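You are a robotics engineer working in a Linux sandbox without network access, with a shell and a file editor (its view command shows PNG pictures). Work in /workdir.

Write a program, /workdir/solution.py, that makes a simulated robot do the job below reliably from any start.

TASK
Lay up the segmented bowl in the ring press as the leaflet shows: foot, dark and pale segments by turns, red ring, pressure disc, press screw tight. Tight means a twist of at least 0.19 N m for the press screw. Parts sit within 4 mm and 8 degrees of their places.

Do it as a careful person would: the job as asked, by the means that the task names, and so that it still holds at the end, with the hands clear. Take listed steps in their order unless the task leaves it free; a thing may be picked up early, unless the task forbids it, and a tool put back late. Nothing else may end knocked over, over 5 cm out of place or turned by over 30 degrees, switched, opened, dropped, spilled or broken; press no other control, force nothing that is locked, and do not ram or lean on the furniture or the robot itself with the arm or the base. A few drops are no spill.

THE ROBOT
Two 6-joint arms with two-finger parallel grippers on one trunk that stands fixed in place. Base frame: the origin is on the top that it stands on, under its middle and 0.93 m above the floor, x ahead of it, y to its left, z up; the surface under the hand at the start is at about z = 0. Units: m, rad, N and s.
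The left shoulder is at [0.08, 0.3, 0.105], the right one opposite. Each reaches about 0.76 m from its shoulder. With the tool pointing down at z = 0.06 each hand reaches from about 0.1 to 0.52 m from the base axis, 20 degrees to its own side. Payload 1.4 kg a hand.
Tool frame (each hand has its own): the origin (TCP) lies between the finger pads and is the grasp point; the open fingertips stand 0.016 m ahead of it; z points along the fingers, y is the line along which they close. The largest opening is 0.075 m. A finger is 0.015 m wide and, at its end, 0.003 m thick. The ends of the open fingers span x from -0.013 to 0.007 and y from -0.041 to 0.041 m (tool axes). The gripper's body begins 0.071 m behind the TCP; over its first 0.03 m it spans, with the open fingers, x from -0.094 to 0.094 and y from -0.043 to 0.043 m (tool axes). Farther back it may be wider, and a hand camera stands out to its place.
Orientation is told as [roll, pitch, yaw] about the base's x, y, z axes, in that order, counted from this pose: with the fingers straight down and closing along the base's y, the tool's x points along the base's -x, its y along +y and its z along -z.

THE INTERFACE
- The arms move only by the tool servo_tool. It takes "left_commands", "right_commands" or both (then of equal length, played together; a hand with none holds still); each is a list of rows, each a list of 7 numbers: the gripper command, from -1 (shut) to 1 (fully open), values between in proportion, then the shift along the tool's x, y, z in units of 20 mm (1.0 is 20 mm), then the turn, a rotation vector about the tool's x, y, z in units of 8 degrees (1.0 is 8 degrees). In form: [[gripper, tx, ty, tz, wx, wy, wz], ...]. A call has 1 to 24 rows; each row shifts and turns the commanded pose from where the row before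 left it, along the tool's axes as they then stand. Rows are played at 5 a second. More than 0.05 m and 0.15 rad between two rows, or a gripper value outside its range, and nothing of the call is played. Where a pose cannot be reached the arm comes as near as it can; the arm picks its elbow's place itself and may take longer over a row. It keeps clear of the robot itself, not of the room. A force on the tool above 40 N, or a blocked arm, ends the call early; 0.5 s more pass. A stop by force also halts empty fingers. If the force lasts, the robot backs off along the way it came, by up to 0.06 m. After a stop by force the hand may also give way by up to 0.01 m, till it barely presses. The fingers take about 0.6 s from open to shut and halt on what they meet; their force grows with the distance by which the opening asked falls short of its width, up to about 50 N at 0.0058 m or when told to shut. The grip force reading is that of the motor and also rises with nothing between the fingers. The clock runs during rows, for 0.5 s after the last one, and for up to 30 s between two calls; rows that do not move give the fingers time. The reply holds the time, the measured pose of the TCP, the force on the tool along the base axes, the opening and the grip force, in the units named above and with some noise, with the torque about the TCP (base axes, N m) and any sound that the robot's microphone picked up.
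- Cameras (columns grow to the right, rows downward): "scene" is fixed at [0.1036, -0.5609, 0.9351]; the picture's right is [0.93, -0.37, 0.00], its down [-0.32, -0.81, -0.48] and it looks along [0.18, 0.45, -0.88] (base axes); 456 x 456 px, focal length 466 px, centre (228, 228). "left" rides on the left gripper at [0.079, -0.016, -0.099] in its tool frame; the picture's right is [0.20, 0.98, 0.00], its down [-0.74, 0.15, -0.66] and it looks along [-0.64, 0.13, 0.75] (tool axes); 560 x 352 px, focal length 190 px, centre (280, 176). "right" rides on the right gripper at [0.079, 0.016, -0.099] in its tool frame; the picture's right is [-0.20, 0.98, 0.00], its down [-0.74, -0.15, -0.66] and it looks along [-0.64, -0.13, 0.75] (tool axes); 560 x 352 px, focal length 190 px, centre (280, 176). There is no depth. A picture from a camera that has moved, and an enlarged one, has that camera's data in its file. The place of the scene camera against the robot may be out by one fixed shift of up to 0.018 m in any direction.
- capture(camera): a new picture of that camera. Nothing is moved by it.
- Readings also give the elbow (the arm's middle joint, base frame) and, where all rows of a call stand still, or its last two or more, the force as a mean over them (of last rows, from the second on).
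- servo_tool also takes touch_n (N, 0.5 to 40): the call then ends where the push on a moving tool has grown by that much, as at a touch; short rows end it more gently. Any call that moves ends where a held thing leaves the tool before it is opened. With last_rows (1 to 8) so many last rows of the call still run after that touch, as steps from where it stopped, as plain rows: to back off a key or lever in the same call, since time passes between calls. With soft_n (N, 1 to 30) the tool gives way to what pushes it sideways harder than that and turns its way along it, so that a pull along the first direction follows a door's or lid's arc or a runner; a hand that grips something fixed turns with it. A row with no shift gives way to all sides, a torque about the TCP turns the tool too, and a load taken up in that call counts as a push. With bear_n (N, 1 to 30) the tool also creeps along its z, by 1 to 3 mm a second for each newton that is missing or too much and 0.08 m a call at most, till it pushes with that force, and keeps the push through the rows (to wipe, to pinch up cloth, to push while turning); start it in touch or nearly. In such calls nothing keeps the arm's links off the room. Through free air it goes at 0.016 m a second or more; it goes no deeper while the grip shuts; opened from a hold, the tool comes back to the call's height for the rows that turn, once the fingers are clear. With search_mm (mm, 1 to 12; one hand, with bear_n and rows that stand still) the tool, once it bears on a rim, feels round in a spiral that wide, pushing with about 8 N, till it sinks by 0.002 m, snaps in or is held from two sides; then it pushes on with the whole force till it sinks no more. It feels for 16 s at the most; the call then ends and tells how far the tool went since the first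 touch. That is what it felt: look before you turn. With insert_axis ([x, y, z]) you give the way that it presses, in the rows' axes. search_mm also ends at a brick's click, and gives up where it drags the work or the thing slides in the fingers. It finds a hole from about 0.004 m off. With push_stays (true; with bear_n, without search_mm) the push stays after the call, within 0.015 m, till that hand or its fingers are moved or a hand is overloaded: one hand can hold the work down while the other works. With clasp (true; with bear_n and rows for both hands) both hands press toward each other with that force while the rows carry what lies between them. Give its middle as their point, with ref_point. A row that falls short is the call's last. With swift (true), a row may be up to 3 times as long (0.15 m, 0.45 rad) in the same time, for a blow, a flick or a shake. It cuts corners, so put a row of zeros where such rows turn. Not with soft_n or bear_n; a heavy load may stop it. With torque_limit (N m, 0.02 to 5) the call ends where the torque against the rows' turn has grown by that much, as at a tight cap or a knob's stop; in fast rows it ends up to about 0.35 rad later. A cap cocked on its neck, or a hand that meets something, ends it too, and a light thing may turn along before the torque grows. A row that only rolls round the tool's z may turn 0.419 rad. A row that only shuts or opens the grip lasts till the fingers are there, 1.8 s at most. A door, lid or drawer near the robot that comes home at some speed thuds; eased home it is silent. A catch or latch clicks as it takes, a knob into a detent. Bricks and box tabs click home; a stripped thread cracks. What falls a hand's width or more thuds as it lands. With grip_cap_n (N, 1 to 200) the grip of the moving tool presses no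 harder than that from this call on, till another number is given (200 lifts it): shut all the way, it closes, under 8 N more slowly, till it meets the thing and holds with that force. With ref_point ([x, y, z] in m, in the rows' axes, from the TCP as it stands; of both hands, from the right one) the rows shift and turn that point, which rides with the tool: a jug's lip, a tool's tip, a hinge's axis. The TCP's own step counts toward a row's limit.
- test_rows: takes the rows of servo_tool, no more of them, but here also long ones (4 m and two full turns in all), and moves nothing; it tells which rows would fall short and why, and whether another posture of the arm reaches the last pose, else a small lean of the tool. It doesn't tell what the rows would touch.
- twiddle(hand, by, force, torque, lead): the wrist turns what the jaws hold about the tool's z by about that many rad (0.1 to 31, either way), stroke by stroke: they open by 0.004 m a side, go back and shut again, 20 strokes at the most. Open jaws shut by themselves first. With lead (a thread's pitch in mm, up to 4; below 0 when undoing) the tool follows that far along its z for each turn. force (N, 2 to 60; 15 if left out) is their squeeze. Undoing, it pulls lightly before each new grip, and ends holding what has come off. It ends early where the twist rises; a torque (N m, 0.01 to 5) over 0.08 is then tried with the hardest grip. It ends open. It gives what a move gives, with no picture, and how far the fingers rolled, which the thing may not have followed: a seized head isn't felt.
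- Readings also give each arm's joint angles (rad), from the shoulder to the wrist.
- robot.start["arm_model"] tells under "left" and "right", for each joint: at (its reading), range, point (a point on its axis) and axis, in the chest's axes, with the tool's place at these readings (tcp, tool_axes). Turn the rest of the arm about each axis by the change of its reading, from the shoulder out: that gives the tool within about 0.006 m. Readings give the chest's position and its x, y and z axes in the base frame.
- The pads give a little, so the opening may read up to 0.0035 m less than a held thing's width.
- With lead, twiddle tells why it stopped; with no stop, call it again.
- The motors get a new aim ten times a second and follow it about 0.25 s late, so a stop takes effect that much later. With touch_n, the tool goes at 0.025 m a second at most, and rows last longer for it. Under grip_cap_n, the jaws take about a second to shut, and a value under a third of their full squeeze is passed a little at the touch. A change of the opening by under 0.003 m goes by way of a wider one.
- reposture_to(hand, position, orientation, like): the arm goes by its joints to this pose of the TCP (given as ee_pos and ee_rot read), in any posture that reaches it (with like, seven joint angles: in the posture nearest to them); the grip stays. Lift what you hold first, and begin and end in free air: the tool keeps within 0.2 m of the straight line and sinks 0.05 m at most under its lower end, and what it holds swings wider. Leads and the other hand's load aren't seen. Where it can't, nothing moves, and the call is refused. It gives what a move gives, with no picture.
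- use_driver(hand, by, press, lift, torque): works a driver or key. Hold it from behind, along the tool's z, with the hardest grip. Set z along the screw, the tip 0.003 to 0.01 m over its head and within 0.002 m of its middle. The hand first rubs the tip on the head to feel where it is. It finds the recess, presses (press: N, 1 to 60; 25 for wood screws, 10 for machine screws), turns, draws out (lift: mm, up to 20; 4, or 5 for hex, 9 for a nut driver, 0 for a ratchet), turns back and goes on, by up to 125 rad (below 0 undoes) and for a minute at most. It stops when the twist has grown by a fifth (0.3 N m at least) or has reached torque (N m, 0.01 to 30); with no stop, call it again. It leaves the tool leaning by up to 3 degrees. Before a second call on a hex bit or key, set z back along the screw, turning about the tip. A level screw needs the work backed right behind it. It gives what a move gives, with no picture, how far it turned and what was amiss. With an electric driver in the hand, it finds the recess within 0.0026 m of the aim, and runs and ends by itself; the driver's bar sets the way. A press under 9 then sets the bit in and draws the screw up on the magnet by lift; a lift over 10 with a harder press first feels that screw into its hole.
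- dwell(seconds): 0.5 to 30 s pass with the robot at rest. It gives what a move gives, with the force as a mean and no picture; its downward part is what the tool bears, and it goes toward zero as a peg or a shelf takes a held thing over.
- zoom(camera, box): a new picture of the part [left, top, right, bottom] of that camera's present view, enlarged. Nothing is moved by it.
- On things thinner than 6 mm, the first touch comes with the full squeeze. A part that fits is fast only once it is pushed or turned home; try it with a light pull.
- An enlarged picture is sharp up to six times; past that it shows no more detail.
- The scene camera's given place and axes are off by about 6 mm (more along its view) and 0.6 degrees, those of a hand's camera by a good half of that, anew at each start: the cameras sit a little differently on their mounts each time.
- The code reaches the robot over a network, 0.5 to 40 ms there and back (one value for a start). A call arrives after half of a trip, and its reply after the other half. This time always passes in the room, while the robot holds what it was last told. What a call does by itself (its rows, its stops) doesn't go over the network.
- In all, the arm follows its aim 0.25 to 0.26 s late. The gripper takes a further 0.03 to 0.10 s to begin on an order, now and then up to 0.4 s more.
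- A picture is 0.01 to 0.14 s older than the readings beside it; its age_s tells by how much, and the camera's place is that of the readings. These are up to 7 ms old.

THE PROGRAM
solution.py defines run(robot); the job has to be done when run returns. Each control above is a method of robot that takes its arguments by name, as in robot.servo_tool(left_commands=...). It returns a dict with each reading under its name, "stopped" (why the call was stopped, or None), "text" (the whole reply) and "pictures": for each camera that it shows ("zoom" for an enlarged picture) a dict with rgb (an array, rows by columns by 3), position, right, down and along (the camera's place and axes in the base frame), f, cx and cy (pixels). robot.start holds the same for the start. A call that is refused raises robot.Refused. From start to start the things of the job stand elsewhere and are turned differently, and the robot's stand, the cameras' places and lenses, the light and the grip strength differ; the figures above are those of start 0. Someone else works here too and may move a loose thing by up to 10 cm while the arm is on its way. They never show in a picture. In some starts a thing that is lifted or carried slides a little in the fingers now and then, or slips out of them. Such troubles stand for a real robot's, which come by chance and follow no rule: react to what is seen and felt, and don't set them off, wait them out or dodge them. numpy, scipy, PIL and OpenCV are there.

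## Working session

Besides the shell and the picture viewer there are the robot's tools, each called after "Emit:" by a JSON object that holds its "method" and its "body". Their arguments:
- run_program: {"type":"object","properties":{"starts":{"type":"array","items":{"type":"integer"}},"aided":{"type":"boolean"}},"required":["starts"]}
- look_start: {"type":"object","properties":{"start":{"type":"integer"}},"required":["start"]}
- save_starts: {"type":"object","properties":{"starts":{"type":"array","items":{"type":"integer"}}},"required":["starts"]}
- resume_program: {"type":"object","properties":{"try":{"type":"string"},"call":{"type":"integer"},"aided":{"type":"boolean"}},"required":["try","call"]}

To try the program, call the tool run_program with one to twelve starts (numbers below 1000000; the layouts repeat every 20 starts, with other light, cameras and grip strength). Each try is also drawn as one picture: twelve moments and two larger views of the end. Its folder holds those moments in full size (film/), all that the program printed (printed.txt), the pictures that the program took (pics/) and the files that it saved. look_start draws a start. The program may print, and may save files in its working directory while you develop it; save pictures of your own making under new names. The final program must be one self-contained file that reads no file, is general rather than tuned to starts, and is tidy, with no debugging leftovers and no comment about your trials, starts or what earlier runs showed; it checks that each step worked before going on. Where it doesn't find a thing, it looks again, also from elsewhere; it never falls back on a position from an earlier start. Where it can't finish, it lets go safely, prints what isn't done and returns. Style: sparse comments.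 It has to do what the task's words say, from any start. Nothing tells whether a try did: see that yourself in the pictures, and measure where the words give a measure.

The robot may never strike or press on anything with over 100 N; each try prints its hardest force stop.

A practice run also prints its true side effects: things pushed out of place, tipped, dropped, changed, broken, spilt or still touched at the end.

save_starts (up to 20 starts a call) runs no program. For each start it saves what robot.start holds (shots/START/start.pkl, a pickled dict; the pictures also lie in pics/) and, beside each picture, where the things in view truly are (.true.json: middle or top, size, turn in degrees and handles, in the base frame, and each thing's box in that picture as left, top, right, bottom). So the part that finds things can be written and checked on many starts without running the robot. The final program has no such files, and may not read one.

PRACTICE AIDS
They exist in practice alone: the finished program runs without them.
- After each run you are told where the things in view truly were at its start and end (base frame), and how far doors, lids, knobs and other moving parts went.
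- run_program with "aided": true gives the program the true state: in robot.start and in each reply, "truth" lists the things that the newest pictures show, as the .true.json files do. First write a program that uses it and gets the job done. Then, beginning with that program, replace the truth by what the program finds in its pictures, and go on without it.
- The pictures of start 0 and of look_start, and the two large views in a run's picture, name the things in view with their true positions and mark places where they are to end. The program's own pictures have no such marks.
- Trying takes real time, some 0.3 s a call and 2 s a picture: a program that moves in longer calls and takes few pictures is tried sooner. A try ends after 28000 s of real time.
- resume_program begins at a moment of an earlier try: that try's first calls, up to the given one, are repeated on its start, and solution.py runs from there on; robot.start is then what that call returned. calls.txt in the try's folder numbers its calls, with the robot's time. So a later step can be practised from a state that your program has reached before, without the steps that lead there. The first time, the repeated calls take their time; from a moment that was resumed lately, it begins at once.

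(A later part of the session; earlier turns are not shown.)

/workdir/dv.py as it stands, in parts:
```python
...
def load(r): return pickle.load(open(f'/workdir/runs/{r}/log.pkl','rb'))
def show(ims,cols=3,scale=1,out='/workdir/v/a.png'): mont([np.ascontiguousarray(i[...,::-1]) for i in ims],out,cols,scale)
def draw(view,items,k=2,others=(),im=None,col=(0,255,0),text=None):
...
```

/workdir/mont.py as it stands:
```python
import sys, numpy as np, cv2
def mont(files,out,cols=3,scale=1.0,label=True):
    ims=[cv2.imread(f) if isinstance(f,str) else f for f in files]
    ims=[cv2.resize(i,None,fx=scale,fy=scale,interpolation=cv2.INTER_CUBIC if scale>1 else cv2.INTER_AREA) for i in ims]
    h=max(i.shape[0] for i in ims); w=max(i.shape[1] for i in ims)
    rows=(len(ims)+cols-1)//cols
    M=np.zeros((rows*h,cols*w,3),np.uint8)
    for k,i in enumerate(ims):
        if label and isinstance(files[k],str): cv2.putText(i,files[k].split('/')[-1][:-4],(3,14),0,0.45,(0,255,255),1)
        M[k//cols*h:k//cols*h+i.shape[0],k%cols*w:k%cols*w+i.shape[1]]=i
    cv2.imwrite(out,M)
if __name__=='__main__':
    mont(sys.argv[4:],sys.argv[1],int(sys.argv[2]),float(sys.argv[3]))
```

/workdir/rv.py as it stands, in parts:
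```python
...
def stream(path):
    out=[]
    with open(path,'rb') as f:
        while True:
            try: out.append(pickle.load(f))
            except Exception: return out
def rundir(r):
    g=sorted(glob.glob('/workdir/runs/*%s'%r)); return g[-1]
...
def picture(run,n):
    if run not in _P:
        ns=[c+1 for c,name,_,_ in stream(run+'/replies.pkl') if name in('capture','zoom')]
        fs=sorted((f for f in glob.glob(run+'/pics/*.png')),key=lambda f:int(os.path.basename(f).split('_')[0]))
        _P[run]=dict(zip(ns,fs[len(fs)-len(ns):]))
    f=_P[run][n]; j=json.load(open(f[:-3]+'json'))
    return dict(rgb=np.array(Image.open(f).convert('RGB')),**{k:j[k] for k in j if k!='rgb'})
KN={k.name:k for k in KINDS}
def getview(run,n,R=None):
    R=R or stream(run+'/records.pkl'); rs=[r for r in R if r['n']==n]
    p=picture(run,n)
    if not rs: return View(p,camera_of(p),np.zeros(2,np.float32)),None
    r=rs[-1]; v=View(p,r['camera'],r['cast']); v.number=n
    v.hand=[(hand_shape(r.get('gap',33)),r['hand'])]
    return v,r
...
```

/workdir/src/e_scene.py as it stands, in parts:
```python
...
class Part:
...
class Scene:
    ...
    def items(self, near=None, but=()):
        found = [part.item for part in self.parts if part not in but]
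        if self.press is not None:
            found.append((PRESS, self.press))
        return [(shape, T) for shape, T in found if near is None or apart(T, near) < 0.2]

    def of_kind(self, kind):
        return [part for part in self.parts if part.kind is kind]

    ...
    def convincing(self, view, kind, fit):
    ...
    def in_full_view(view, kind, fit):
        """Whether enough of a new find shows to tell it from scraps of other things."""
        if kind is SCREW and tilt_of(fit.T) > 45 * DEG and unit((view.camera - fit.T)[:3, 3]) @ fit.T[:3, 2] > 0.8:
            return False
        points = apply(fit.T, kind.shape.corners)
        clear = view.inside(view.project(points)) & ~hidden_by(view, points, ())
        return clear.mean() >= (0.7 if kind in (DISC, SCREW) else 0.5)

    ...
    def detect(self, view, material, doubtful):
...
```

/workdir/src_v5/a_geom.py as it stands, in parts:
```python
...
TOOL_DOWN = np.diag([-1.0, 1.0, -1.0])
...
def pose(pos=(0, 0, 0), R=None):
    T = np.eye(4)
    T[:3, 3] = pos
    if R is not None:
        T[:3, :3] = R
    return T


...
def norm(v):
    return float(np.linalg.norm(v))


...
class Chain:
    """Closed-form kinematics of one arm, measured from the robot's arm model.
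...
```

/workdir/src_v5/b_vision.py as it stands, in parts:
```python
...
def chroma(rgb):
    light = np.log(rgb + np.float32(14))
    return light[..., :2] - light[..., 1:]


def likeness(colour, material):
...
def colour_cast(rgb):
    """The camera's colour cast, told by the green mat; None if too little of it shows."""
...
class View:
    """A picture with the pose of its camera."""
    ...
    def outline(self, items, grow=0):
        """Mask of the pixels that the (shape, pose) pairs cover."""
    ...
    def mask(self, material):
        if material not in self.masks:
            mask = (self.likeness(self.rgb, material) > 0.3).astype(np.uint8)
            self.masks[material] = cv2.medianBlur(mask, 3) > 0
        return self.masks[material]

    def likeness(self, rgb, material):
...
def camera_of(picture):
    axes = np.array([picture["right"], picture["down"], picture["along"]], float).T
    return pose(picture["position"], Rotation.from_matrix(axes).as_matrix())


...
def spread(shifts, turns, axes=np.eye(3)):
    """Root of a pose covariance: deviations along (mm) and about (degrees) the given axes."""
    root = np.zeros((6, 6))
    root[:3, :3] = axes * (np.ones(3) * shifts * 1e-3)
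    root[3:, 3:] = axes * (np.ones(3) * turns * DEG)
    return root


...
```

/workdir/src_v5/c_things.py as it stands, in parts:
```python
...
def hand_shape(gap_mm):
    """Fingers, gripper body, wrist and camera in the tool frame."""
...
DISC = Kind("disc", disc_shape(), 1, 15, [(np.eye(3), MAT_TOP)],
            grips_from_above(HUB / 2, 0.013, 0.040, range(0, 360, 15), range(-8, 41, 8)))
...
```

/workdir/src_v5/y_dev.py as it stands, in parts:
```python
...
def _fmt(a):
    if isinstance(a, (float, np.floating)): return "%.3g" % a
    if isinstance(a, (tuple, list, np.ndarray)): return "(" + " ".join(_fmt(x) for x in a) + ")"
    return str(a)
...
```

```bash
cd /workdir; cat > t60.py <<'EOF'
from rv import *
import dv
from dv import _fmt
run=rundir(sys.argv[1]); R=stream(run+'/records.pkl')
OF=dv.Fit
class F2(OF):
    def __init__(s,view,shape,*a,**k):
        super().__init__(view,shape,*a,**k)
        if shape is DISC.shape:
            hand=view.outline(view.hand); inner=view.outline([(DISC.body,s.T)],-1)&~hand
            plate=view.rgb[view.outline([(DISC.shape,s.T)],-1)&~hand&~inner]
            print('   fit %.2f %.2f %d'%(s.score,s.cover,s.count),(s.T[:3,3]*1000).round(),'plate',np.median(view.likeness(plate,'pale')) if len(plate) else None, np.median(plate,axis=0) if len(plate) else None,'hub',view.mask('hub')[inner].mean() if inner.any() else None, np.median(view.rgb[inner],axis=0) if inner.any() else None,sc.convincing(view,DISC,s),sc.in_full_view(view,DISC,s))
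dv.Fit=F2; dv.note=lambda *a: print(*[_fmt(x) for x in a])
ims=[]
T0=[T for r in R for a,T,_,_ in r['parts'] if a==DISC.name][0]
for n in map(int,sys.argv[2:]):
    n=min((r["n"] for r in R),key=lambda m:abs(m-n))
    v,r=getview(run,n,R); sc=Scene(); sc.press=r['press']; sc.parts=[Part(KN[a],T) for a,T,_,_ in r['parts'] if a!=DISC.name]
    print(n, r['cast']); F2(v,DISC.shape,T0,spread(3,3),[]); sc.detect(v,'hub',{})
    im=draw(v,[p.item for p in sc.of_kind(DISC)],2); m=cv2.resize(v.mask('hub').astype(np.uint8),None,fx=2,fy=2)>0; im[m]=im[m]//2+(0,0,120); ims.append(im)
show(ims,2,0.55)
EOF
python t60.py 025_start62 475 797 809 812
```

```text
475 [ 0. -0.]
   fit 0.69 0.92 228 [ 493. -159.   36.] plate 0.90157753 [221.3 205.8 186.2] hub 0.9976190476190476 [203.7 163.5 120.3] True True
   fit 0.05 0.15 165 [ 416. -664.   35.] plate 3.773705e-07 [129.8 100.5  75.4] hub 1.0 [131.5 102.1  77. ] False True
   fit 0.20 0.44 145 [ 400. -498.   40.] plate 4.3501615e-05 [103.1  82.   64.2] hub 1.0 [109.5  85.   64.2] False True
   fit 0.69 0.92 228 [ 493. -159.   36.] plate 0.90156984 [221.3 205.7 186.2] hub 0.9976190476190476 [203.7 163.5 120.3] True True
found 475 disc [493.3 -159.4 36.0 -0.4 -0.1 -0.0] 0.69 0
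798 [0. 0.]
   fit 0.62 0.95 184 [ 494. -159.   37.] plate 4.290726e-06 [239.9 186.5 154.1] hub 0.04968094804010939 [203.5 136.5  89.9] False True
809 [-0. -0.]
   fit 0.73 0.97 148 [ 492. -161.   37.] plate 0.9726401 [212.3 197.1 177.8] hub 0.9957356076759062 [183.7 146.7 105.5] True True
   fit 0.73 0.97 147 [ 491. -160.   37.] plate 0.9723093 [212.1 197.  177.8] hub 0.9978354978354979 [184.3 147.4 105.5] True True
found 809 disc [491.2 -160.1 37.0 -0.6 0.1 0.1] 0.734 0
812 [0. 0.]
   fit 0.63 0.96 185 [ 494. -159.   37.] plate 4.3663204e-06 [226.  175.4 144.6] hub 0.06462264150943396 [190.1 127.   83.5] False True
```

View /workdir/v/a.png

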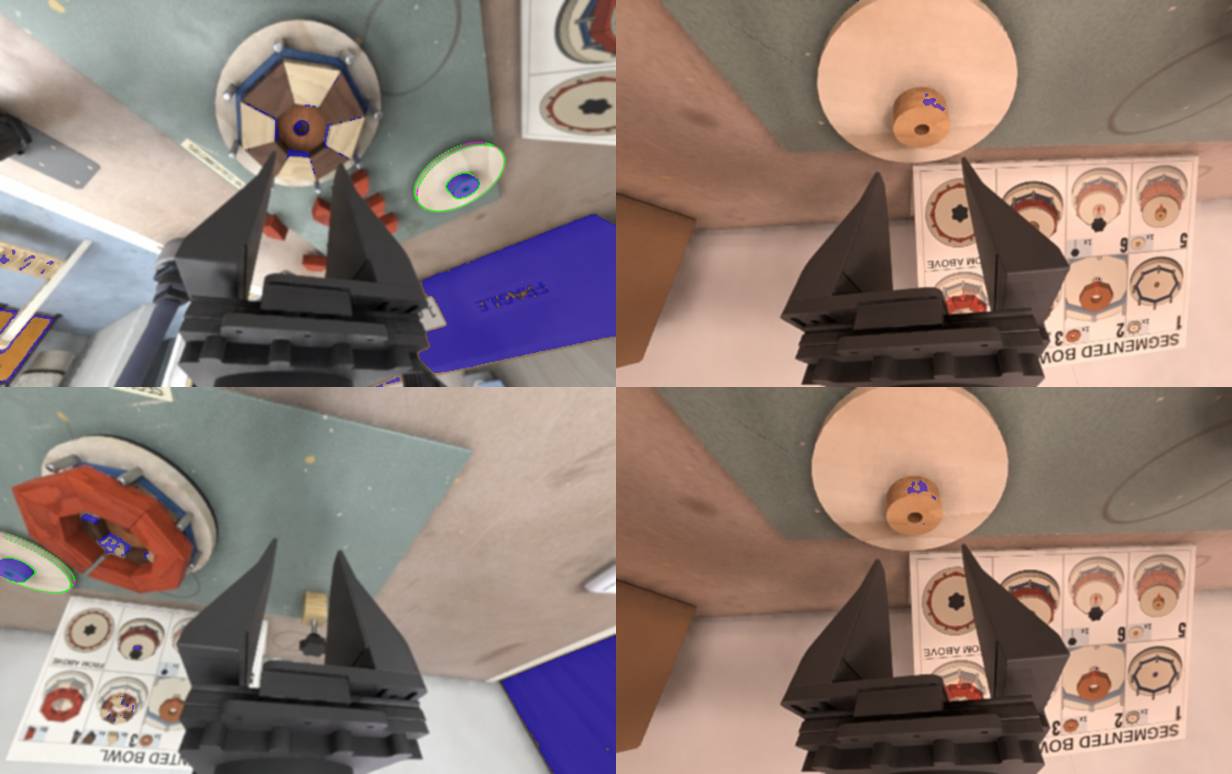

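```bash
cd /workdir; sed -n 1,175p src/b_vision.py; grep -n "def look" -A32 src/d_arm.py
```

```text
# ---------------------------------------------------------------- pictures

# Colours are (log R/G, log G/B) after white balance. Per material: hue, its
# spread (degrees), and the range of saturation.
MATERIALS = {
    "maple": (64, 7, 0.18, 0.36),
    "walnut": (36, 6, 0.24, 0.38),
    "foot": (43, 5, 0.44, 0.70),
    "red": (22, 6, 0.52, 1.20),
    "hub": (53, 4, 0.30, 0.58),
    "pale": (56, 5, 0.09, 0.17),
    "fence": (-139, 14, 0.26, 1.20),
}
MAT_COLOUR = np.array([-0.07, 0.056], np.float32)


def chroma(rgb):
    light = np.log(rgb + np.float32(14))
    return light[..., :2] - light[..., 1:]


def likeness(colour, material):
    hue, spread, low, high = MATERIALS[material]
    c, s = math.cos(hue * DEG), math.sin(hue * DEG)
    along = np.maximum(c * colour[..., 0] + s * colour[..., 1], 1e-3)
    across = (c * colour[..., 1] - s * colour[..., 0]) / (along * spread * DEG + 0.006)
    beyond = np.log(along / np.clip(along, low, high)) / 0.13
    return np.exp(-0.5 * (across ** 2 + beyond ** 2))


def colour_cast(rgb):
    """The camera's colour cast, told by the green mat; None if too little of it shows."""
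    small = cv2.resize(rgb, None, fx=0.25, fy=0.25, interpolation=cv2.INTER_AREA).astype(np.float32)
    colour = chroma(small)[(small[..., 1] > 70) & (small[..., 1] < 190)]
    centre = MAT_COLOUR
    for radius in (0.07, 0.045, 0.03):
        near = colour[np.linalg.norm(colour - centre, axis=1) < radius]
        if len(near) < 200:
            return None
        centre = np.median(near, axis=0)
    return centre - MAT_COLOUR


class View:
    """A picture with the pose of its camera."""

    def __init__(self, picture, camera, cast):
        self.rgb = cv2.GaussianBlur(picture["rgb"].astype(np.float32), (0, 0), 0.7)
        self.size = np.array(self.rgb.shape[1::-1])
        self.f = picture["f"]
        self.centre = np.array([picture["cx"] - 0.5, picture["cy"] - 0.5])
        self.camera = camera
        self.cast = cast
        self.hand = []
        self.masks = {}

    def pixels(self, local):
        return local[..., :2] * (self.f / np.maximum(local[..., 2:], 1e-3)) + self.centre

    def project(self, points):
        return self.pixels(apply(inv(self.camera), points))

    def on_plane(self, pixels, z):
        flat = (np.asarray(pixels, float) - self.centre) / self.f
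        rays = np.concatenate([flat, np.ones_like(flat[..., :1])], axis=-1) @ self.camera[:3, :3].T
        reach = (z - self.camera[2, 3]) / np.minimum(rays[..., 2:], -1e-3)
        return self.camera[:3, 3] + rays * reach

    def inside(self, pixels, border=2):
        return ((pixels > border) & (pixels < self.size - 1 - border)).all(axis=-1)

    def sample(self, pixels):
        pixels = pixels.astype(np.float32)
        return cv2.remap(self.rgb, pixels[..., 0], pixels[..., 1], cv2.INTER_LINEAR,
                         borderMode=cv2.BORDER_REPLICATE)

    def outline(self, items, grow=0):
        """Mask of the pixels that the (shape, pose) pairs cover."""
        mask = np.zeros(self.size[::-1], np.uint8)
        for shape, T in items:
            for hull in shape.hulls:
                local = apply(inv(self.camera) @ T, hull)
                if local[:, 2].min() > 0.005:
                    pixels = np.clip(self.pixels(local), -5000, 5000).round().astype(np.int32)
                    cv2.fillConvexPoly(mask, cv2.convexHull(pixels), 1)
        kernel = np.ones((2 * abs(grow) + 1,) * 2)
        return (cv2.dilate(mask, kernel) if grow > 0 else cv2.erode(mask, kernel)) > 0

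    def mask(self, material):
        if material not in self.masks:
            mask = (self.likeness(self.rgb, material) > 0.3).astype(np.uint8)
            self.masks[material] = cv2.medianBlur(mask, 3) > 0
        return self.masks[material]

    def likeness(self, rgb, material):
        colour = chroma(rgb) - self.cast
        if material == "black":
            grey = np.exp(-0.5 * (colour ** 2).sum(axis=-1) / 0.06 ** 2)
            return grey * np.clip((105 - rgb[..., 1]) / 25, 0, 1)
        if material == "mat":
            return np.exp(-0.5 * ((colour - MAT_COLOUR) ** 2).sum(axis=-1) / 0.04 ** 2)
        return likeness(colour, material)


def camera_of(picture):
    axes = np.array([picture["right"], picture["down"], picture["along"]], float).T
    return pose(picture["position"], Rotation.from_matrix(axes).as_matrix())


# ---------------------------------------------------------------- shapes

def ngon(apothem, sides, phase=0.0):
    angle = phase + (np.arange(sides) + 0.5) * 2 * math.pi / sides
    return apothem / math.cos(math.pi / sides) * np.c_[np.cos(angle), np.sin(angle)]


FAR = 0.03


def slab(outline, z0, z1):
    return np.array([(*p, z) for p in outline for z in (z0, z1)])


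def box(*ranges):
    return np.array(list(itertools.product(*ranges)), float)


class Shape:
    """The edges of a thing that show in pictures, and the convex solids that hide what is behind it."""

    def __init__(self, material=None, step=0.002):
        self.material = material
        self.step = step
        self.samples = np.zeros((0, 14))
        self.solids, self.hulls = [], []
        self.corners = np.zeros((0, 3))

    def edge(self, a, b, face1, face2, smooth=False, tinted=True):
        """An edge between two faces; a smooth one shows only as outline."""
        a, b = np.array(a, float), np.array(b, float)
        count = max(1, round(norm(b - a) / self.step))
        points = a + np.outer((np.arange(count) + 0.5) / count, b - a)
        rest = np.r_[unit(b - a), unit(face1), unit(face2), smooth, tinted]
        self.samples = np.vstack([self.samples, np.c_[points, np.tile(rest, (count, 1))]])

    def loop(self, outline, z, facing=1, outward=1, tinted=True):
        for a, b in zip(outline, np.roll(outline, -1, axis=0)):
            side = outward * np.array([b[1] - a[1], a[0] - b[0], 0])
            self.edge((*a, z), (*b, z), side, facing * UP, tinted=tinted)

    def solid(self, corners):
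        planes = np.unique(ConvexHull(corners).equations.round(6), axis=0)
        self.solids.append(planes)
        self.hulls.append(corners)
        self.corners = np.vstack([self.corners, corners])
        return self

    def prism(self, outline, z0, z1, smooth=False, top=True, bottom=True, walls=True, tinted=True):
        if top:
            self.loop(outline, z1, 1, tinted=tinted)
        if bottom:
            self.loop(outline, z0, -1, tinted=tinted)
        along = np.roll(outline, -1, axis=0) - outline
        faces = np.c_[along[:, 1], -along[:, 0], 0 * along[:, 0]]
        if walls:
            for i, p in enumerate(outline):
                self.edge((*p, z0), (*p, z1), faces[i - 1], faces[i], smooth, tinted)
        self.solid(slab(outline[::max(1, len(outline) // 12)], z0, z1))
        return self

    def join(self, other, T):
        rows = other.samples.copy()
        rows[:, :12] = (rows[:, :12].reshape(-1, 3) @ T[:3, :3].T).reshape(-1, 12)
        rows[:, :3] += T[:3, 3]
        rows[:, 13] *= other.material == self.material
114:    def look(self, at=None, zoom=3.0):
115-        """A picture of the hand camera, enlarged on the given points if that helps."""
116-        picture = None
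117-        if at is not None:
118-            frame = self.robot.start["pictures"][self.side]
119-            full = np.array(frame["rgb"].shape[1::-1])
120-            local = apply(inv(self.tool @ self.mount), at)
121-            pixels = np.clip(local[:, :2] / np.maximum(local[:, 2:], 0.01) * frame["f"] + full / 2, 0, full)
122-            share = max(((np.ptp(pixels, axis=0) + 24) / full).max(), 1 / zoom)
123-            if share < 0.9:
124-                size = np.array([35, 22]) * math.ceil(share * 16)
125-                corner = np.clip((pixels.min(0) + pixels.max(0) - size) / 2, 0, full - size).astype(int)
126-                edges = [int(v) for v in (*corner, *(corner + size))]
127-                picture = self.robot.zoom(camera=self.side, box=edges)["pictures"]["zoom"]
128-        if picture is None:
129-            picture = self.robot.capture(camera=self.side)["pictures"][self.side]
130-        self.read_camera(picture)
131-        cast = colour_cast(picture["rgb"])
132-        if cast is not None:
133-            self.casts = self.casts[-8:] + [cast]
134-        cast = np.median(self.casts, axis=0) if self.casts else np.zeros(2, np.float32)
135-        view = View(picture, self.tool @ self.mount, cast)
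136-        view.hand = [(hand_shape(round(self.gap * 1000)), self.tool)]
137-        view.number = self.robot.count + 1  # dev
138-        return view
139-
140-    def find_fingers(self, view):
141-        """Measures where the camera sits on the gripper, from the outline of the open fingers."""
142-        (shape, tool), = view.hand
143-        view.hand = []
144-        fit = Fit(view, shape, view.camera @ inv(self.lens), spread(3, 0.3))
145-        if fit.cover > 0.5:
146-            self.mounts.append(twist_of(inv(self.lens) @ inv(fit.T) @ view.camera))
```

```bash
cd /workdir; cat > t61.py <<'EOF'
from rv import *
import dv
np.set_printoptions(precision=3,suppress=True)
run=rundir(sys.argv[1]); R=stream(run+'/records.pkl')
rep=stream(run+'/replies.pkl')
print(rep[5][:3])
for r in R[::max(1,len(R)//50)]:
    try: p=picture(run,r['n'])
    except KeyError: continue
    c=colour_cast(p['rgb'])
    # colour of the fingers
    v,_=getview(run,r['n'],R); h=v.outline(v.hand,-3)
    f=np.median(chroma(v.rgb[h]),axis=0) if h.any() else None
    print(r['n'],'L' if [x for x in rep if x[0]+1==r['n']][0][2].get('camera')=='left' else 'R',r['cast'],c,f, np.median(v.rgb[h],axis=0) if h.any() else None)
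EOF
python t61.py 025_start62 2>&1 | head -60
```

```text
(6, 'servo_tool', {'left_commands': [[1.0, 0.09851035317335333, 0.5683177510367617, -0.19078272573472, -0.037484293615910616, -0.05081986931310157, 0.8108615177906349], [1.0, 0.21578990587313163, 0.8639155566160954, -0.11386055129068151, -0.04590478114693033, 5.053074026514894e-05, 1.5928297162890968], [1.0, 0.31976875059072374, 0.7711683377514683, -0.10198330575556247, -0.030412711339016754, 0.018612848222057894, 1.5992920663126298], [1.0, 0.4060155054340209, 0.679225820360528, -0.09104728666571998, -0.027391588281219736, 0.038852130601524426, 1.603903547723687], [1.0, 0.44341925187168924, 0.5714543178469839, -0.07414608030381215, -0.017959735375049198, 0.044012367272038735, 1.6040055472677732], [1.0, 0.4548738670063494, 0.4565746271826515, -0.05627438386726219, -0.007609881601137966, 0.04692088054231394, 1.604107962430174], [1.0, 0.4391542842107344, 0.3409776271448922, -0.03743673186259594, 0.0031284095142990105, 0.04742906613599158, 1.6042107929250435], [1.0, 0.39663394523415174, 0.23121559777859457, -0.01767621062188779, 0.01370575085746638, 0.04551114776894977, 1.604314038439527], [1.0, 0.32928583228499925, 0.1335990547989857, 0.0029261664547350352, 0.02358104737638875, 0.04126548313909854, 1.6044176986337328], [1.0, 0.24058160323921635, 0.0538041116657173, 0.024254008774080016, 0.0322491841045453, 0.034909516559668674, 1.604521773140706], [1.0, 0.13529440964055728, -0.003483957164671092, 0.046159895577155274, 0.039266869305468216, 0.026768637382962132, 1.6046262615664144], [1.0, 0.024355110720372664, -0.017422767094046887, 0.03491022569586388, 0.023801431635471278, 0.01070616713758987, 0.8825914118452491], [1.0, -0.00043133486193891457, -0.007203755110145316, 0.01438032278792134, 0.008949150968458783, 0.003142574395175387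, 0.3209488056187677], [1.0, 0.0, 0.0, 0.0, 0.0, 0.0, 0.0]], 'swift': True})
39 R [0. 0.] None [0.197 0.098] [63.105 49.297 43.027]
113 L [-0.    -0.016] [-0.005 -0.011] [0.017 0.009] [57.954 56.751 56.048]
211 L [-0.    -0.017] [-0.002 -0.017] [0.025 0.021] [67.336 64.702 62.387]
341 L [ 0.001 -0.019] [-0.014 -0.026] [0.045 0.042] [50.012 47.121 44.658]
475 L [ 0.004 -0.012] [ 0.005 -0.022] [0.023 0.002] [60.662 58.88  58.234]
611 L [ 0.    -0.014] [ 0.002 -0.01 ] [0.034 0.021] [70.171 67.493 66.026]
737 L [-0.003 -0.014] [-0.004 -0.015] [ 0.026 -0.009] [61.113 58.78  58.96 ]
846 L [-0.008 -0.018] [-0.003 -0.015] [0.013 0.011] [61.424 60.645 59.773]
915 L [-0.002 -0.017] [ 0.001 -0.017] [0.018 0.018] [61.996 60.683 59.494]
991 L [-0.003 -0.018] [-0.001 -0.022] [0.014 0.009] [67.941 66.74  65.801]
1053 L [-0.004 -0.015] [-0.011 -0.008] [0.029 0.011] [54.868 52.197 51.403]
1129 L [-0.006 -0.018] [-0.006 -0.022] [0.035 0.024] [63.714 60.916 59.292]
1200 R [0. 0.] None [0.187 0.087] [71.719 57.045 51.001]
1268 L [-0.003 -0.017] [-0.004 -0.012] [0.02  0.013] [60.606 59.031 58.33 ]
1344 L [-0.003 -0.019] [-0.012 -0.024] [0.02  0.019] [67.56  66.361 65.147]
1408 R [0. 0.] None [0.21  0.114] [55.921 42.505 36.335]
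1482 L [-0.005 -0.019] [-0.004 -0.023] [0.025 0.015] [59.349 57.138 55.925]
1556 L [-0.005 -0.02 ] [-0.009 -0.02 ] [0.019 0.01 ] [70.981 69.328 68.456]
1622 L [-0.002 -0.017] [-0.006 -0.019] [0.023 0.011] [64.207 61.925 60.771]
1697 L [-0.005 -0.018] None [0.015 0.01 ] [62.492 61.061 58.723]
1761 R [0. 0.] None [0.216 0.121] [56.24  42.62  36.266]
1836 L [-0.005 -0.019] [-0.002 -0.017] [0.015 0.01 ] [66.08  64.772 62.278]
1910 R [0. 0.] None [0.179 0.082] [78.62  63.548 57.472]
1974 L [-0.003 -0.017] [-0.008 -0.02 ] [0.03  0.018] [64.273 61.769 60.488]
2050 L [-0.006 -0.019] [-0.009 -0.019] [0.009 0.001] [75.918 74.99  74.927]
2113 R [0. 0.] None [0.21  0.116] [50.209 37.409 31.551]
2189 L [-0.004 -0.02 ] [-0.002 -0.017] [0.019 0.021] [64.392 63.131 61.626]
2265 L [-0.004 -0.019] [-0.003 -0.015] [0.011 0.009] [66.425 65.54  64.894]
2327 L [-0.005 -0.017] [-0.005 -0.016] [0.023 0.013] [68.982 66.436 65.239]
2403 L [-0.005 -0.018] [-0.015 -0.01 ] [0.013 0.008] [80.754 79.154 78.478]
2468 R [0. 0.] None [0.216 0.122] [52.245 39.278 33.221]
2543 L [-0.004 -0.02 ] None [0.016 0.011] [62.644 61.258 60.013]
2619 L [-0.003 -0.018] [-0.003 -0.014] [0.013 0.015] [57.5   56.972 56.299]
2681 L [-0.004 -0.017] [-0.004 -0.016] [0.03  0.018] [64.058 61.638 60.338]
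2757 L [-0.005 -0.018] [-0.016 -0.009] [0.01  0.003] [75.35  74.079 73.783]
2820 R [0. 0.] None [0.209 0.116] [54.109 41.268 35.377]
2895 L [-0.004 -0.018] [-0.007 -0.018] [0.022 0.023] [64.275 62.833 61.231]
2971 L [-0.004 -0.018] None [0.013 0.011] [71.562 70.633 70.022]
3033 L [-0.004 -0.016] [-0.002 -0.013] [0.026 0.013] [66.048 63.668 62.646]
3109 L [-0.006 -0.018] [-0.006 -0.022] [0.014 0.01 ] [80.177 78.384 77.532]
3175 L [-0.003 -0.015] [-0.001 -0.026] [0.028 0.024] [53.302 51.487 50.094]
3249 L [-0.004 -0.019] None [0.018 0.012] [65.613 64.361 61.206]
3325 L [-0.004 -0.018] [-0.004 -0.017] [0.016 0.018] [67.392 66.741 65.668]
3389 R [0. 0.] None [0.175 0.081] [78.98  64.12  57.979]
3463 L [-0.006 -0.019] [-0.004 -0.022] [0.011 0.002] [81.212 79.967 79.746]
3529 L [-0.003 -0.015] [-0.001 -0.026] [0.032 0.032] [53.312 51.424 49.464]
3604 R [0. 0.] None [0.211 0.116] [47.697 35.861 30.311]
3678 L [-0.003 -0.02 ] None [0.014 0.011] [62.962 61.663 60.657]
3742 R [0. 0.] None [0.185 0.086] [78.285 62.749 56.733]
3818 R [0. 0.] None [0.19  0.079] [72.444 57.649 52.375]
3881 L [-0.003 -0.014] None [0.031 0.029] [51.587 49.718 48.007]
```

```bash
cd /workdir; ls shots | tr '\n' ' '; ls shots/0 shots/0/pics; ls runs | wc -l; ls runs/025_start62 runs/025_start62/pics | head -20; df -h /workdir | tail -1; sed -n 1,113p src/d_arm.py
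```

```text
0 1 10 11 12 13 14 15 16 17 18 19 2 3 4 5 6 7 8 9 shots/0:
pics
start.pkl

shots/0/pics:
000_left.json
000_left.png
000_left.true.json
000_right.json
000_right.png
000_right.true.json
000_scene.json
000_scene.png
000_scene.true.json
83
runs/025_start62:
calls.txt
check0152.pkl
check0213.pkl
check0240.pkl
check0267.pkl
check0309.pkl
check0334.pkl
check0366.pkl
check0391.pkl
check0413.pkl
check0440.pkl
check0480.pkl
check0504.pkl
check0531.pkl
check0567.pkl
check0602.pkl
check0631.pkl
check0657.pkl
check0660.pkl
/dev/vda        252G  9.5G   72G  12% /
# ---------------------------------------------------------------- an arm

PITCH = 3
FRICTION = np.array([0.17, 0.38, 0.40, 0.30, 0.24, 0.23]) * DEG
ERROR_SPREAD = np.r_[[2 * DEG] * 6, 0.025, 0.025, 0.008, [0.7 * DEG] * 3, [0.001] * 3, [0.4 * DEG] * 3]


class Trouble(Exception):
    """A step did not work out and has to be planned anew."""


class Arm:
    """One arm with its camera. Poses are true ones: the readings are corrected by an error model
    (joint zeros, stand and tool) that is fitted to sightings of the press."""

    def __init__(self, robot, side):
        self.robot, self.side = robot, side
        self.sign = 1 if side == "left" else -1
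        self.chain = Chain(robot.start["arm_model"][side], np.array(robot.start["chest position"]))
        self.low, self.high = self.chain.low.copy(), self.chain.high.copy()
        self.offset, self.offset_sums = np.zeros(6), np.c_[0.05 * np.eye(6), np.zeros(6)]
        self.read(robot.start)
        self.aim, self.sag_known = self.q.copy(), False
        self.opening = self.gap
        self.lens = inv(self.chain.forward(self.q)) @ camera_of(robot.start["pictures"][side])
        self.mount = self.lens
        self.mounts, self.casts, self.sightings = [], [], []
        self.set_error(np.zeros(18))
        self.held = None
        self.hold = self.width = self.way = self.origin = None

    def read(self, reply):
        R = Rotation.from_euler("xyz", reply[self.side + "_ee_rot"]).as_matrix() @ TOOL_DOWN
        self.reading = np.array(reply[self.side + "_ee_pos"])
        self.take_pose(pose(self.reading + np.c_[np.eye(3), R] @ self.offset, R),
                       np.delete(reply[self.side + "_joint angles"], 2))
        self.gap, self.torque = reply[self.side + "_finger_gap"], reply[self.side + "_torque"]
        self.force = reply[self.side + "_ft_force"]  # dev

    def take_pose(self, T, near):
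        q = self.chain.inverse(T)
        self.q = near if q is None else near + wrap(q - near)

    def read_camera(self, picture):
        """Takes the pose from a picture's data, and learns by how much the tool's readings differ from those."""
        T = camera_of(picture) @ inv(self.lens)
        slope = np.c_[np.eye(3), T[:3, :3]]
        self.offset_sums += slope.T @ np.c_[slope, T[:3, 3] - self.reading]
        self.offset = np.linalg.solve(self.offset_sums[:, :6], self.offset_sums[:, 6])
        self.take_pose(T, self.q)

    def set_error(self, error):
        self.error = error
        self.stand = pose(self.chain.base) @ from_twist(error[6:12]) @ pose(-self.chain.base)
        self.flange = from_twist(error[12:])
        self.local = np.eye(4)

    def forward(self, q):
        return self.local @ self.stand @ self.chain.forward(q + self.error[:6]) @ self.flange

    def inverse(self, T):
        q = self.chain.inverse(inv(self.local @ self.stand) @ T @ inv(self.flange))
        return None if q is None else q - self.error[:6]

    def margin(self, T):
        return margin_of(self.inverse(T), self.low, self.high)

    def narrow_range(self):
        """The joints' end stops go by their true angles, so an error of the readings takes from their range."""
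        self.low = np.maximum(self.low, self.chain.low - 1.3 * self.error[:6] - DEG)
        self.high = np.minimum(self.high, self.chain.high - 1.3 * self.error[:6] + DEG)

    def eased(self, T, margin=2 * DEG):
        """The pose, leaned outward as little as it takes to be in reach, and that lean."""
        across = unit(np.cross(T[:3, 3] - self.chain.base, UP))
        for lean in np.r_[0:12, 12:60:3] * DEG:
            leaned = pose(T[:3, 3], rot(across * lean) @ T[:3, :3])
            if self.margin(leaned) > margin:
                return leaned, lean
        return T, math.pi

    @property
    def tool(self):
        return self.forward(self.q)

    def calibrate(self, press, seen, covariance):
        """Takes in a sighting of the press (its pose in the camera's frame)."""
        noise = spread(0.4, 0.15)
        sighting = (self.q.copy(), press, seen, np.linalg.inv(covariance + noise @ noise))
        self.sightings = self.sightings[:10] + self.sightings[10:][-30:] + [sighting]
        for _ in range(2):
            self.set_error(self.error + self.error_step())
        self.local = press @ inv(self.tool @ self.mount @ seen)

    def error_step(self):
        matrix = np.diag(ERROR_SPREAD ** -2.0)
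        vector = -self.error / ERROR_SPREAD ** 2
        for q, press, seen, weight in self.sightings:
            T, points, axes = self.chain.frames(q + self.error[:6])
            found = T @ self.flange @ self.mount @ seen
            slope = np.zeros((18, 6))
            slope[:6] = np.c_[np.cross(axes, found[:3, 3] - points), axes]
            for first, frame in ((6, pose(self.chain.base)), (12, T)):
                ways = frame[:3, :3].T
                slope[first:first + 3, :3] = ways
                slope[first + 3:first + 6] = np.c_[np.cross(ways, found[:3, 3] - frame[:3, 3]), ways]
            slope = (slope.reshape(36, 3) @ found[:3, :3]).reshape(18, 6)
            miss = twist_of(inv(self.stand @ found) @ press)
            weight = weight / (1 + miss @ weight @ miss / 60)
            matrix += slope @ weight @ slope.T
            vector += slope @ weight @ miss
        return np.linalg.solve(matrix, vector)
```

Emit:
{"method": "save_starts", "body": {"starts": [1000,1001,1002,1003,1004,1005,1006,1007,1008,1009,1010,1011,1012,1013,1014,1015,1016,1017,1018,1019]}}

```text
shots/1000: start.pkl, pics/000_scene.true.json, pics/000_right.true.json, pics/000_left.true.json
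shots/1001: start.pkl, pics/000_scene.true.json, pics/000_right.true.json, pics/000_left.true.json
shots/1002: start.pkl, pics/000_scene.true.json, pics/000_right.true.json, pics/000_left.true.json
shots/1003: start.pkl, pics/000_scene.true.json, pics/000_right.true.json, pics/000_left.true.json
shots/1004: start.pkl, pics/000_scene.true.json, pics/000_right.true.json, pics/000_left.true.json
shots/1005: start.pkl, pics/000_scene.true.json, pics/000_right.true.json, pics/000_left.true.json
shots/1006: start.pkl, pics/000_scene.true.json, pics/000_right.true.json, pics/000_left.true.json
shots/1007: start.pkl, pics/000_scene.true.json, pics/000_right.true.json, pics/000_left.true.json
shots/1008: start.pkl, pics/000_scene.true.json, pics/000_right.true.json, pics/000_left.true.json
shots/1009: start.pkl, pics/000_scene.true.json, pics/000_right.true.json, pics/000_left.true.json
shots/1010: start.pkl, pics/000_scene.true.json, pics/000_right.true.json, pics/000_left.true.json
shots/1011: start.pkl, pics/000_scene.true.json, pics/000_right.true.json, pics/000_left.true.json
shots/1012: start.pkl, pics/000_scene.true.json, pics/000_right.true.json, pics/000_left.true.json
shots/1013: start.pkl, pics/000_scene.true.json, pics/000_right.true.json, pics/000_left.true.json
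shots/1014: start.pkl, pics/000_scene.true.json, pics/000_right.true.json, pics/000_left.true.json
shots/1015: start.pkl, pics/000_scene.true.json, pics/000_right.true.json, pics/000_left.true.json
shots/1016: start.pkl, pics/000_scene.true.json, pics/000_right.true.json, pics/000_left.true.json
shots/1017: start.pkl, pics/000_scene.true.json, pics/000_right.true.json, pics/000_left.true.json
shots/1018: start.pkl, pics/000_scene.true.json, pics/000_right.true.json, pics/000_left.true.json
shots/1019: start.pkl, pics/000_scene.true.json, pics/000_right.true.json, pics/000_left.true.json
```

Emit:
{"method": "save_starts", "body": {"starts": [1020,1021,1022,1023,1024,1025,1026,1027,1028,1029,1030,1031,1032,1033,1034,1035,1036,1037,1038,1039]}}

```text
shots/1020: start.pkl, pics/000_scene.true.json, pics/000_right.true.json, pics/000_left.true.json
shots/1021: start.pkl, pics/000_scene.true.json, pics/000_right.true.json, pics/000_left.true.json
shots/1022: start.pkl, pics/000_scene.true.json, pics/000_right.true.json, pics/000_left.true.json
shots/1023: start.pkl, pics/000_scene.true.json, pics/000_right.true.json, pics/000_left.true.json
shots/1024: start.pkl, pics/000_scene.true.json, pics/000_right.true.json, pics/000_left.true.json
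shots/1025: start.pkl, pics/000_scene.true.json, pics/000_right.true.json, pics/000_left.true.json
shots/1026: start.pkl, pics/000_scene.true.json, pics/000_right.true.json, pics/000_left.true.json
shots/1027: start.pkl, pics/000_scene.true.json, pics/000_right.true.json, pics/000_left.true.json
shots/1028: start.pkl, pics/000_scene.true.json, pics/000_right.true.json, pics/000_left.true.json
shots/1029: start.pkl, pics/000_scene.true.json, pics/000_right.true.json, pics/000_left.true.json
shots/1030: start.pkl, pics/000_scene.true.json, pics/000_right.true.json, pics/000_left.true.json
shots/1031: start.pkl, pics/000_scene.true.json, pics/000_right.true.json, pics/000_left.true.json
shots/1032: start.pkl, pics/000_scene.true.json, pics/000_right.true.json, pics/000_left.true.json
shots/1033: start.pkl, pics/000_scene.true.json, pics/000_right.true.json, pics/000_left.true.json
shots/1034: start.pkl, pics/000_scene.true.json, pics/000_right.true.json, pics/000_left.true.json
shots/1035: start.pkl, pics/000_scene.true.json, pics/000_right.true.json, pics/000_left.true.json
shots/1036: start.pkl, pics/000_scene.true.json, pics/000_right.true.json, pics/000_left.true.json
shots/1037: start.pkl, pics/000_scene.true.json, pics/000_right.true.json, pics/000_left.true.json
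shots/1038: start.pkl, pics/000_scene.true.json, pics/000_right.true.json, pics/000_left.true.json
shots/1039: start.pkl, pics/000_scene.true.json, pics/000_right.true.json, pics/000_left.true.json
```

Emit:
{"method": "save_starts", "body": {"starts": [1040,1041,1042,1043,1044,1045,1046,1047,1048,1049,1050,1051,1052,1053,1054,1055,1056,1057,1058,1059]}}

```text
shots/1040: start.pkl, pics/000_scene.true.json, pics/000_right.true.json, pics/000_left.true.json
shots/1041: start.pkl, pics/000_scene.true.json, pics/000_right.true.json, pics/000_left.true.json
shots/1042: start.pkl, pics/000_scene.true.json, pics/000_right.true.json, pics/000_left.true.json
shots/1043: start.pkl, pics/000_scene.true.json, pics/000_right.true.json, pics/000_left.true.json
shots/1044: start.pkl, pics/000_scene.true.json, pics/000_right.true.json, pics/000_left.true.json
shots/1045: start.pkl, pics/000_scene.true.json, pics/000_right.true.json, pics/000_left.true.json
shots/1046: start.pkl, pics/000_scene.true.json, pics/000_right.true.json, pics/000_left.true.json
shots/1047: start.pkl, pics/000_scene.true.json, pics/000_right.true.json, pics/000_left.true.json
shots/1048: start.pkl, pics/000_scene.true.json, pics/000_right.true.json, pics/000_left.true.json
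shots/1049: start.pkl, pics/000_scene.true.json, pics/000_right.true.json, pics/000_left.true.json
shots/1050: start.pkl, pics/000_scene.true.json, pics/000_right.true.json, pics/000_left.true.json
shots/1051: start.pkl, pics/000_scene.true.json, pics/000_right.true.json, pics/000_left.true.json
shots/1052: start.pkl, pics/000_scene.true.json, pics/000_right.true.json, pics/000_left.true.json
shots/1053: start.pkl, pics/000_scene.true.json, pics/000_right.true.json, pics/000_left.true.json
shots/1054: start.pkl, pics/000_scene.true.json, pics/000_right.true.json, pics/000_left.true.json
shots/1055: start.pkl, pics/000_scene.true.json, pics/000_right.true.json, pics/000_left.true.json
shots/1056: start.pkl, pics/000_scene.true.json, pics/000_right.true.json, pics/000_left.true.json
shots/1057: start.pkl, pics/000_scene.true.json, pics/000_right.true.json, pics/000_left.true.json
shots/1058: start.pkl, pics/000_scene.true.json, pics/000_right.true.json, pics/000_left.true.json
shots/1059: start.pkl, pics/000_scene.true.json, pics/000_right.true.json, pics/000_left.true.json
```

Emit:
{"method": "save_starts", "body": {"starts": [1060,1061,1062,1063,1064,1065,1066,1067,1068,1069,1070,1071,1072,1073,1074,1075,1076,1077,1078,1079]}}

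```text
shots/1060: start.pkl, pics/000_scene.true.json, pics/000_right.true.json, pics/000_left.true.json
shots/1061: start.pkl, pics/000_scene.true.json, pics/000_right.true.json, pics/000_left.true.json
shots/1062: start.pkl, pics/000_scene.true.json, pics/000_right.true.json, pics/000_left.true.json
shots/1063: start.pkl, pics/000_scene.true.json, pics/000_right.true.json, pics/000_left.true.json
shots/1064: start.pkl, pics/000_scene.true.json, pics/000_right.true.json, pics/000_left.true.json
shots/1065: start.pkl, pics/000_scene.true.json, pics/000_right.true.json, pics/000_left.true.json
shots/1066: start.pkl, pics/000_scene.true.json, pics/000_right.true.json, pics/000_left.true.json
shots/1067: start.pkl, pics/000_scene.true.json, pics/000_right.true.json, pics/000_left.true.json
shots/1068: start.pkl, pics/000_scene.true.json, pics/000_right.true.json, pics/000_left.true.json
shots/1069: start.pkl, pics/000_scene.true.json, pics/000_right.true.json, pics/000_left.true.json
shots/1070: start.pkl, pics/000_scene.true.json, pics/000_right.true.json, pics/000_left.true.json
shots/1071: start.pkl, pics/000_scene.true.json, pics/000_right.true.json, pics/000_left.true.json
shots/1072: start.pkl, pics/000_scene.true.json, pics/000_right.true.json, pics/000_left.true.json
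shots/1073: start.pkl, pics/000_scene.true.json, pics/000_right.true.json, pics/000_left.true.json
shots/1074: start.pkl, pics/000_scene.true.json, pics/000_right.true.json, pics/000_left.true.json
shots/1075: start.pkl, pics/000_scene.true.json, pics/000_right.true.json, pics/000_left.true.json
shots/1076: start.pkl, pics/000_scene.true.json, pics/000_right.true.json, pics/000_left.true.json
shots/1077: start.pkl, pics/000_scene.true.json, pics/000_right.true.json, pics/000_left.true.json
shots/1078: start.pkl, pics/000_scene.true.json, pics/000_right.true.json, pics/000_left.true.json
shots/1079: start.pkl, pics/000_scene.true.json, pics/000_right.true.json, pics/000_left.true.json
```

```bash
cd /workdir; cat > t62.py <<'EOF'
from dv import *
import os
np.set_printoptions(precision=3,suppress=True)
rows=[]
for d in sorted(os.listdir('shots'),key=int):
    s=pickle.load(open(f'shots/{d}/start.pkl','rb'))
    for side in ('left','right'):
        p=s['pictures'][side]
        ch=Chain(s['arm_model'][side],np.array(s['chest position']))
        R=Rotation.from_euler("xyz", s[side + "_ee_rot"]).as_matrix() @ TOOL_DOWN
        v=View(p,camera_of(p),np.zeros(2,np.float32))
        h=v.outline([(hand_shape(75),pose(s[side+'_ee_pos'],R))],-4)
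        raw=p['rgb'].astype(np.float32)
        f=np.median(chroma(v.rgb[h]),axis=0)
        noise=np.median(abs(raw-cv2.GaussianBlur(raw,(0,0),1.5))[h])
        rows.append((int(d),side[0],f,np.median(v.rgb[h],axis=0),noise,np.percentile(raw,(1,50,99)),colour_cast(p['rgb'])))
F=np.array([r[2] for r in rows]); m=np.median(F,axis=0); print(m,F.std(axis=0),len(F))
for r in sorted(rows,key=lambda r:-norm(r[2]-m))[:22]: print(*r)
print('brightness',np.percentile([r[3][1] for r in rows],(0,2,10,50,90,98,100)))
print('noise',np.percentile([r[4] for r in rows],(0,2,10,50,90,98,100)))
print('p50',np.percentile([r[5][1] for r in rows],(0,2,10,50,90,98,100)))
print('p99',np.percentile([r[5][2] for r in rows],(0,2,10,50,90,98,100)))
print('p1',np.percentile([r[5][0] for r in rows],(0,2,10,50,90,98,100)))
pickle.dump(rows,open('v/cams.pkl','wb'))
EOF
python t62.py
```

```text
[0.032 0.012] [0.024 0.021] 200
1043 r [-0.035 -0.055] [50.546 52.476 56.232] 0.83561707 [ 16.  97. 236.] [-0.051 -0.074]
1063 r [0.083 0.078] [68.72  62.021 55.892] 1.0386887 [ 21. 108. 250.] None
1001 r [-0.03  -0.034] [65.224 67.757 70.401] 1.0431213 [ 32. 125. 252.] [-0.05  -0.056]
1012 r [0.099 0.043] [68.612 60.86  57.647] 0.98501587 [ 29. 113. 255.] [0.078 0.018]
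1062 l [-0.019 -0.04 ] [65.07  66.799 70.842] 1.00066 [ 31. 137. 230.] [-0.035 -0.056]
2 r [0.081 0.064] [65.296 58.929 54.248] 1.1417313 [ 21. 110. 228.] [0.056 0.033]
1005 r [0.085 0.056] [65.521 59.292 56.087] 0.9533911 [ 24. 111. 244.] [0.07  0.034]
14 l [-0.018 -0.033] [56.008 57.398 60.215] 0.8930435 [ 27. 122. 215.] [-0.039 -0.056]
1006 l [0.039 0.078] [64.833 61.728 56.399] 0.95622253 [ 31. 120. 232.] [0.025 0.055]
5 l [0.084 0.049] [77.849 70.338 66.393] 0.99659157 [ 33. 142. 255.] [0.063 0.024]
14 r [-0.019 -0.026] [59.864 61.124 61.953] 0.97096634 [ 30. 109. 224.] [-0.04  -0.048]
1070 l [-0.002 -0.04 ] [66.942 67.704 71.313] 0.92129517 [ 31. 147. 239.] [-0.021 -0.062]
1039 r [-0.024 -0.014] [56.836 58.456 59.36 ] 1.0139847 [ 21. 109. 239.] [-0.047 -0.042]
1073 r [-0.017 -0.024] [50.267 51.378 52.728] 0.9647064 [ 23.  98. 202.] [-0.038 -0.046]
1051 r [0.081 0.047] [70.021 63.343 59.563] 0.91630554 [ 29. 117. 254.] [0.058 0.021]
2 l [0.088 0.036] [68.696 62.253 60.255] 0.9447174 [ 27. 123. 231.] [0.07  0.015]
1003 l [-0.013 -0.025] [71.867 73.308 76.595] 1.0415268 [ 33. 143. 235.] [-0.03  -0.049]
1028 l [0.073 0.046] [57.183 52.692 50.018] 0.9640808 [ 22. 101. 195.] [0.053 0.023]
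1073 l [-0.    -0.029] [62.297 62.548 65.225] 0.99591255 [ 30. 127. 221.] [-0.023 -0.049]
1055 r [-0.006 -0.021] [73.537 73.388 71.591] 1.1375084 [ 34. 122. 255.] [-0.028 -0.048]
1065 l [-0.017  0.001] [67.598 68.668 68.722] 1.0445976 [ 34. 140. 255.] [-0.04  -0.023]
1036 r [-0.011 -0.015] [63.903 64.758 65.554] 0.9379215 [ 30. 120. 250.] [-0.03  -0.037]
brightness [47.905 52.372 57.74  64.943 73.17  80.321 85.32 ]
noise [0.759 0.817 0.88  0.995 1.142 1.282 1.439]
p50 [ 91.    97.98 108.   124.5  140.   151.06 163.  ]
p99 [181.   202.98 215.   240.   255.   255.   255.  ]
p1 [16.   19.98 23.   30.   35.   38.02 41.  ]
```

```bash
cd /workdir; ls runs/025_start62/pics | sort -n | head -12; cat > t63.py <<'EOF'
from rv import *
np.set_printoptions(precision=3,suppress=True)
# per run and camera: colour of the gripper body in the first and last full pictures
import collections
for run in sorted(glob.glob('runs/*_start*')):
    out=[]
    for side in ('left','right'):
        fs=sorted(glob.glob(run+f'/pics/*_{side}.png'),key=lambda f:int(os.path.basename(f).split('_')[0]))
        if len(fs)<3: continue
        cs=[]
        for f in (fs[0],fs[1],fs[len(fs)//2],fs[-1]):
            im=np.array(Image.open(f).convert('RGB')).astype(np.float32)[300:345,230:340]
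            cs.append(np.median(chroma(im).reshape(-1,2),axis=0))
        cs=np.array(cs)
        if abs(cs-(0.03,0.012)).max()>0.075: print(run,side,cs.ravel())
EOF
python t63.py
```

```text
000_left.json
000_left.png
000_right.json
000_right.png
000_scene.json
000_scene.png
006_left.json
006_left.png
009_left.json
009_left.png
010_zoom.json
010_zoom.png
runs/025_start62 right [0.176 0.07  0.188 0.074 0.191 0.077 0.193 0.076]
```

```bash
cd /workdir; cat > t64.py <<'EOF'
from dv import *
import os, collections
np.set_printoptions(precision=3,suppress=True)
rows=collections.defaultdict(list)
for d in sorted(os.listdir('shots'),key=int):
    s=pickle.load(open(f'shots/{d}/start.pkl','rb'))
    for cam in ('left','right','scene'):
        raw=s['pictures'][cam]['rgb'].astype(np.float32); g=raw[...,1]
        b=cv2.GaussianBlur(raw,(0,0),1.0)
        gr=lambda s: np.percentile(np.hypot(*np.gradient(cv2.GaussianBlur(g,(0,0),s))),99.5)
        rows[cam,int(d)%20].append((int(d),*np.median(chroma(b).reshape(-1,2),axis=0),np.log(g.mean()),np.log(np.percentile(g,90)/np.percentile(g,3)),gr(0.5)/gr(2.5),np.mean(np.minimum(abs(raw-b),3))))
out=[]
for (cam,l),r in rows.items():
    r=np.array(r); dev=r[:,1:]-np.median(r[:,1:],axis=0)
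    out+=[(cam,int(a[0]),d) for a,d in zip(r,dev)]
D=np.array([o[2] for o in out]); sd=D.std(axis=0); print(len(D),sd)
for i,name in enumerate(('rg','gb','bright','contrast','sharp','noise')):
    o=np.argsort(D[:,i]); print(name,[(out[j][0][0],out[j][1],round(D[j,i],3)) for j in (*o[:3],*o[-3:])])
EOF
python t64.py
```

```text
300 [0.024 0.021 0.078 0.093 0.371 0.126]
rg [('s', 1064, np.float64(-0.09)), ('s', 1037, np.float64(-0.087)), ('l', 1065, np.float64(-0.066)), ('r', 1012, np.float64(0.064)), ('s', 1058, np.float64(0.074)), ('s', 1009, np.float64(0.089))]
gb [('s', 1018, np.float64(-0.075)), ('s', 1064, np.float64(-0.062)), ('s', 1056, np.float64(-0.059)), ('s', 1079, np.float64(0.062)), ('s', 1009, np.float64(0.068)), ('r', 1063, np.float64(0.078))]
bright [('l', 1056, np.float64(-0.242)), ('s', 7, np.float64(-0.236)), ('s', 1064, np.float64(-0.22)), ('l', 1072, np.float64(0.207)), ('r', 17, np.float64(0.214)), ('s', 9, np.float64(0.273))]
contrast [('s', 1041, np.float64(-0.465)), ('s', 13, np.float64(-0.379)), ('s', 1038, np.float64(-0.263)), ('s', 1040, np.float64(0.325)), ('s', 1016, np.float64(0.38)), ('s', 1064, np.float64(0.43))]
sharp [('s', 1071, np.float64(-1.051)), ('s', 1003, np.float64(-1.036)), ('l', 1021, np.float64(-0.963)), ('s', 1008, np.float64(0.958)), ('l', 1057, np.float64(1.006)), ('s', 1048, np.float64(1.203))]
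noise [('r', 1044, np.float64(-0.39)), ('l', 1060, np.float64(-0.317)), ('l', 1052, np.float64(-0.316)), ('l', 1074, np.float64(0.338)), ('r', 1030, np.float64(0.344)), ('l', 1057, np.float64(0.416))]
```

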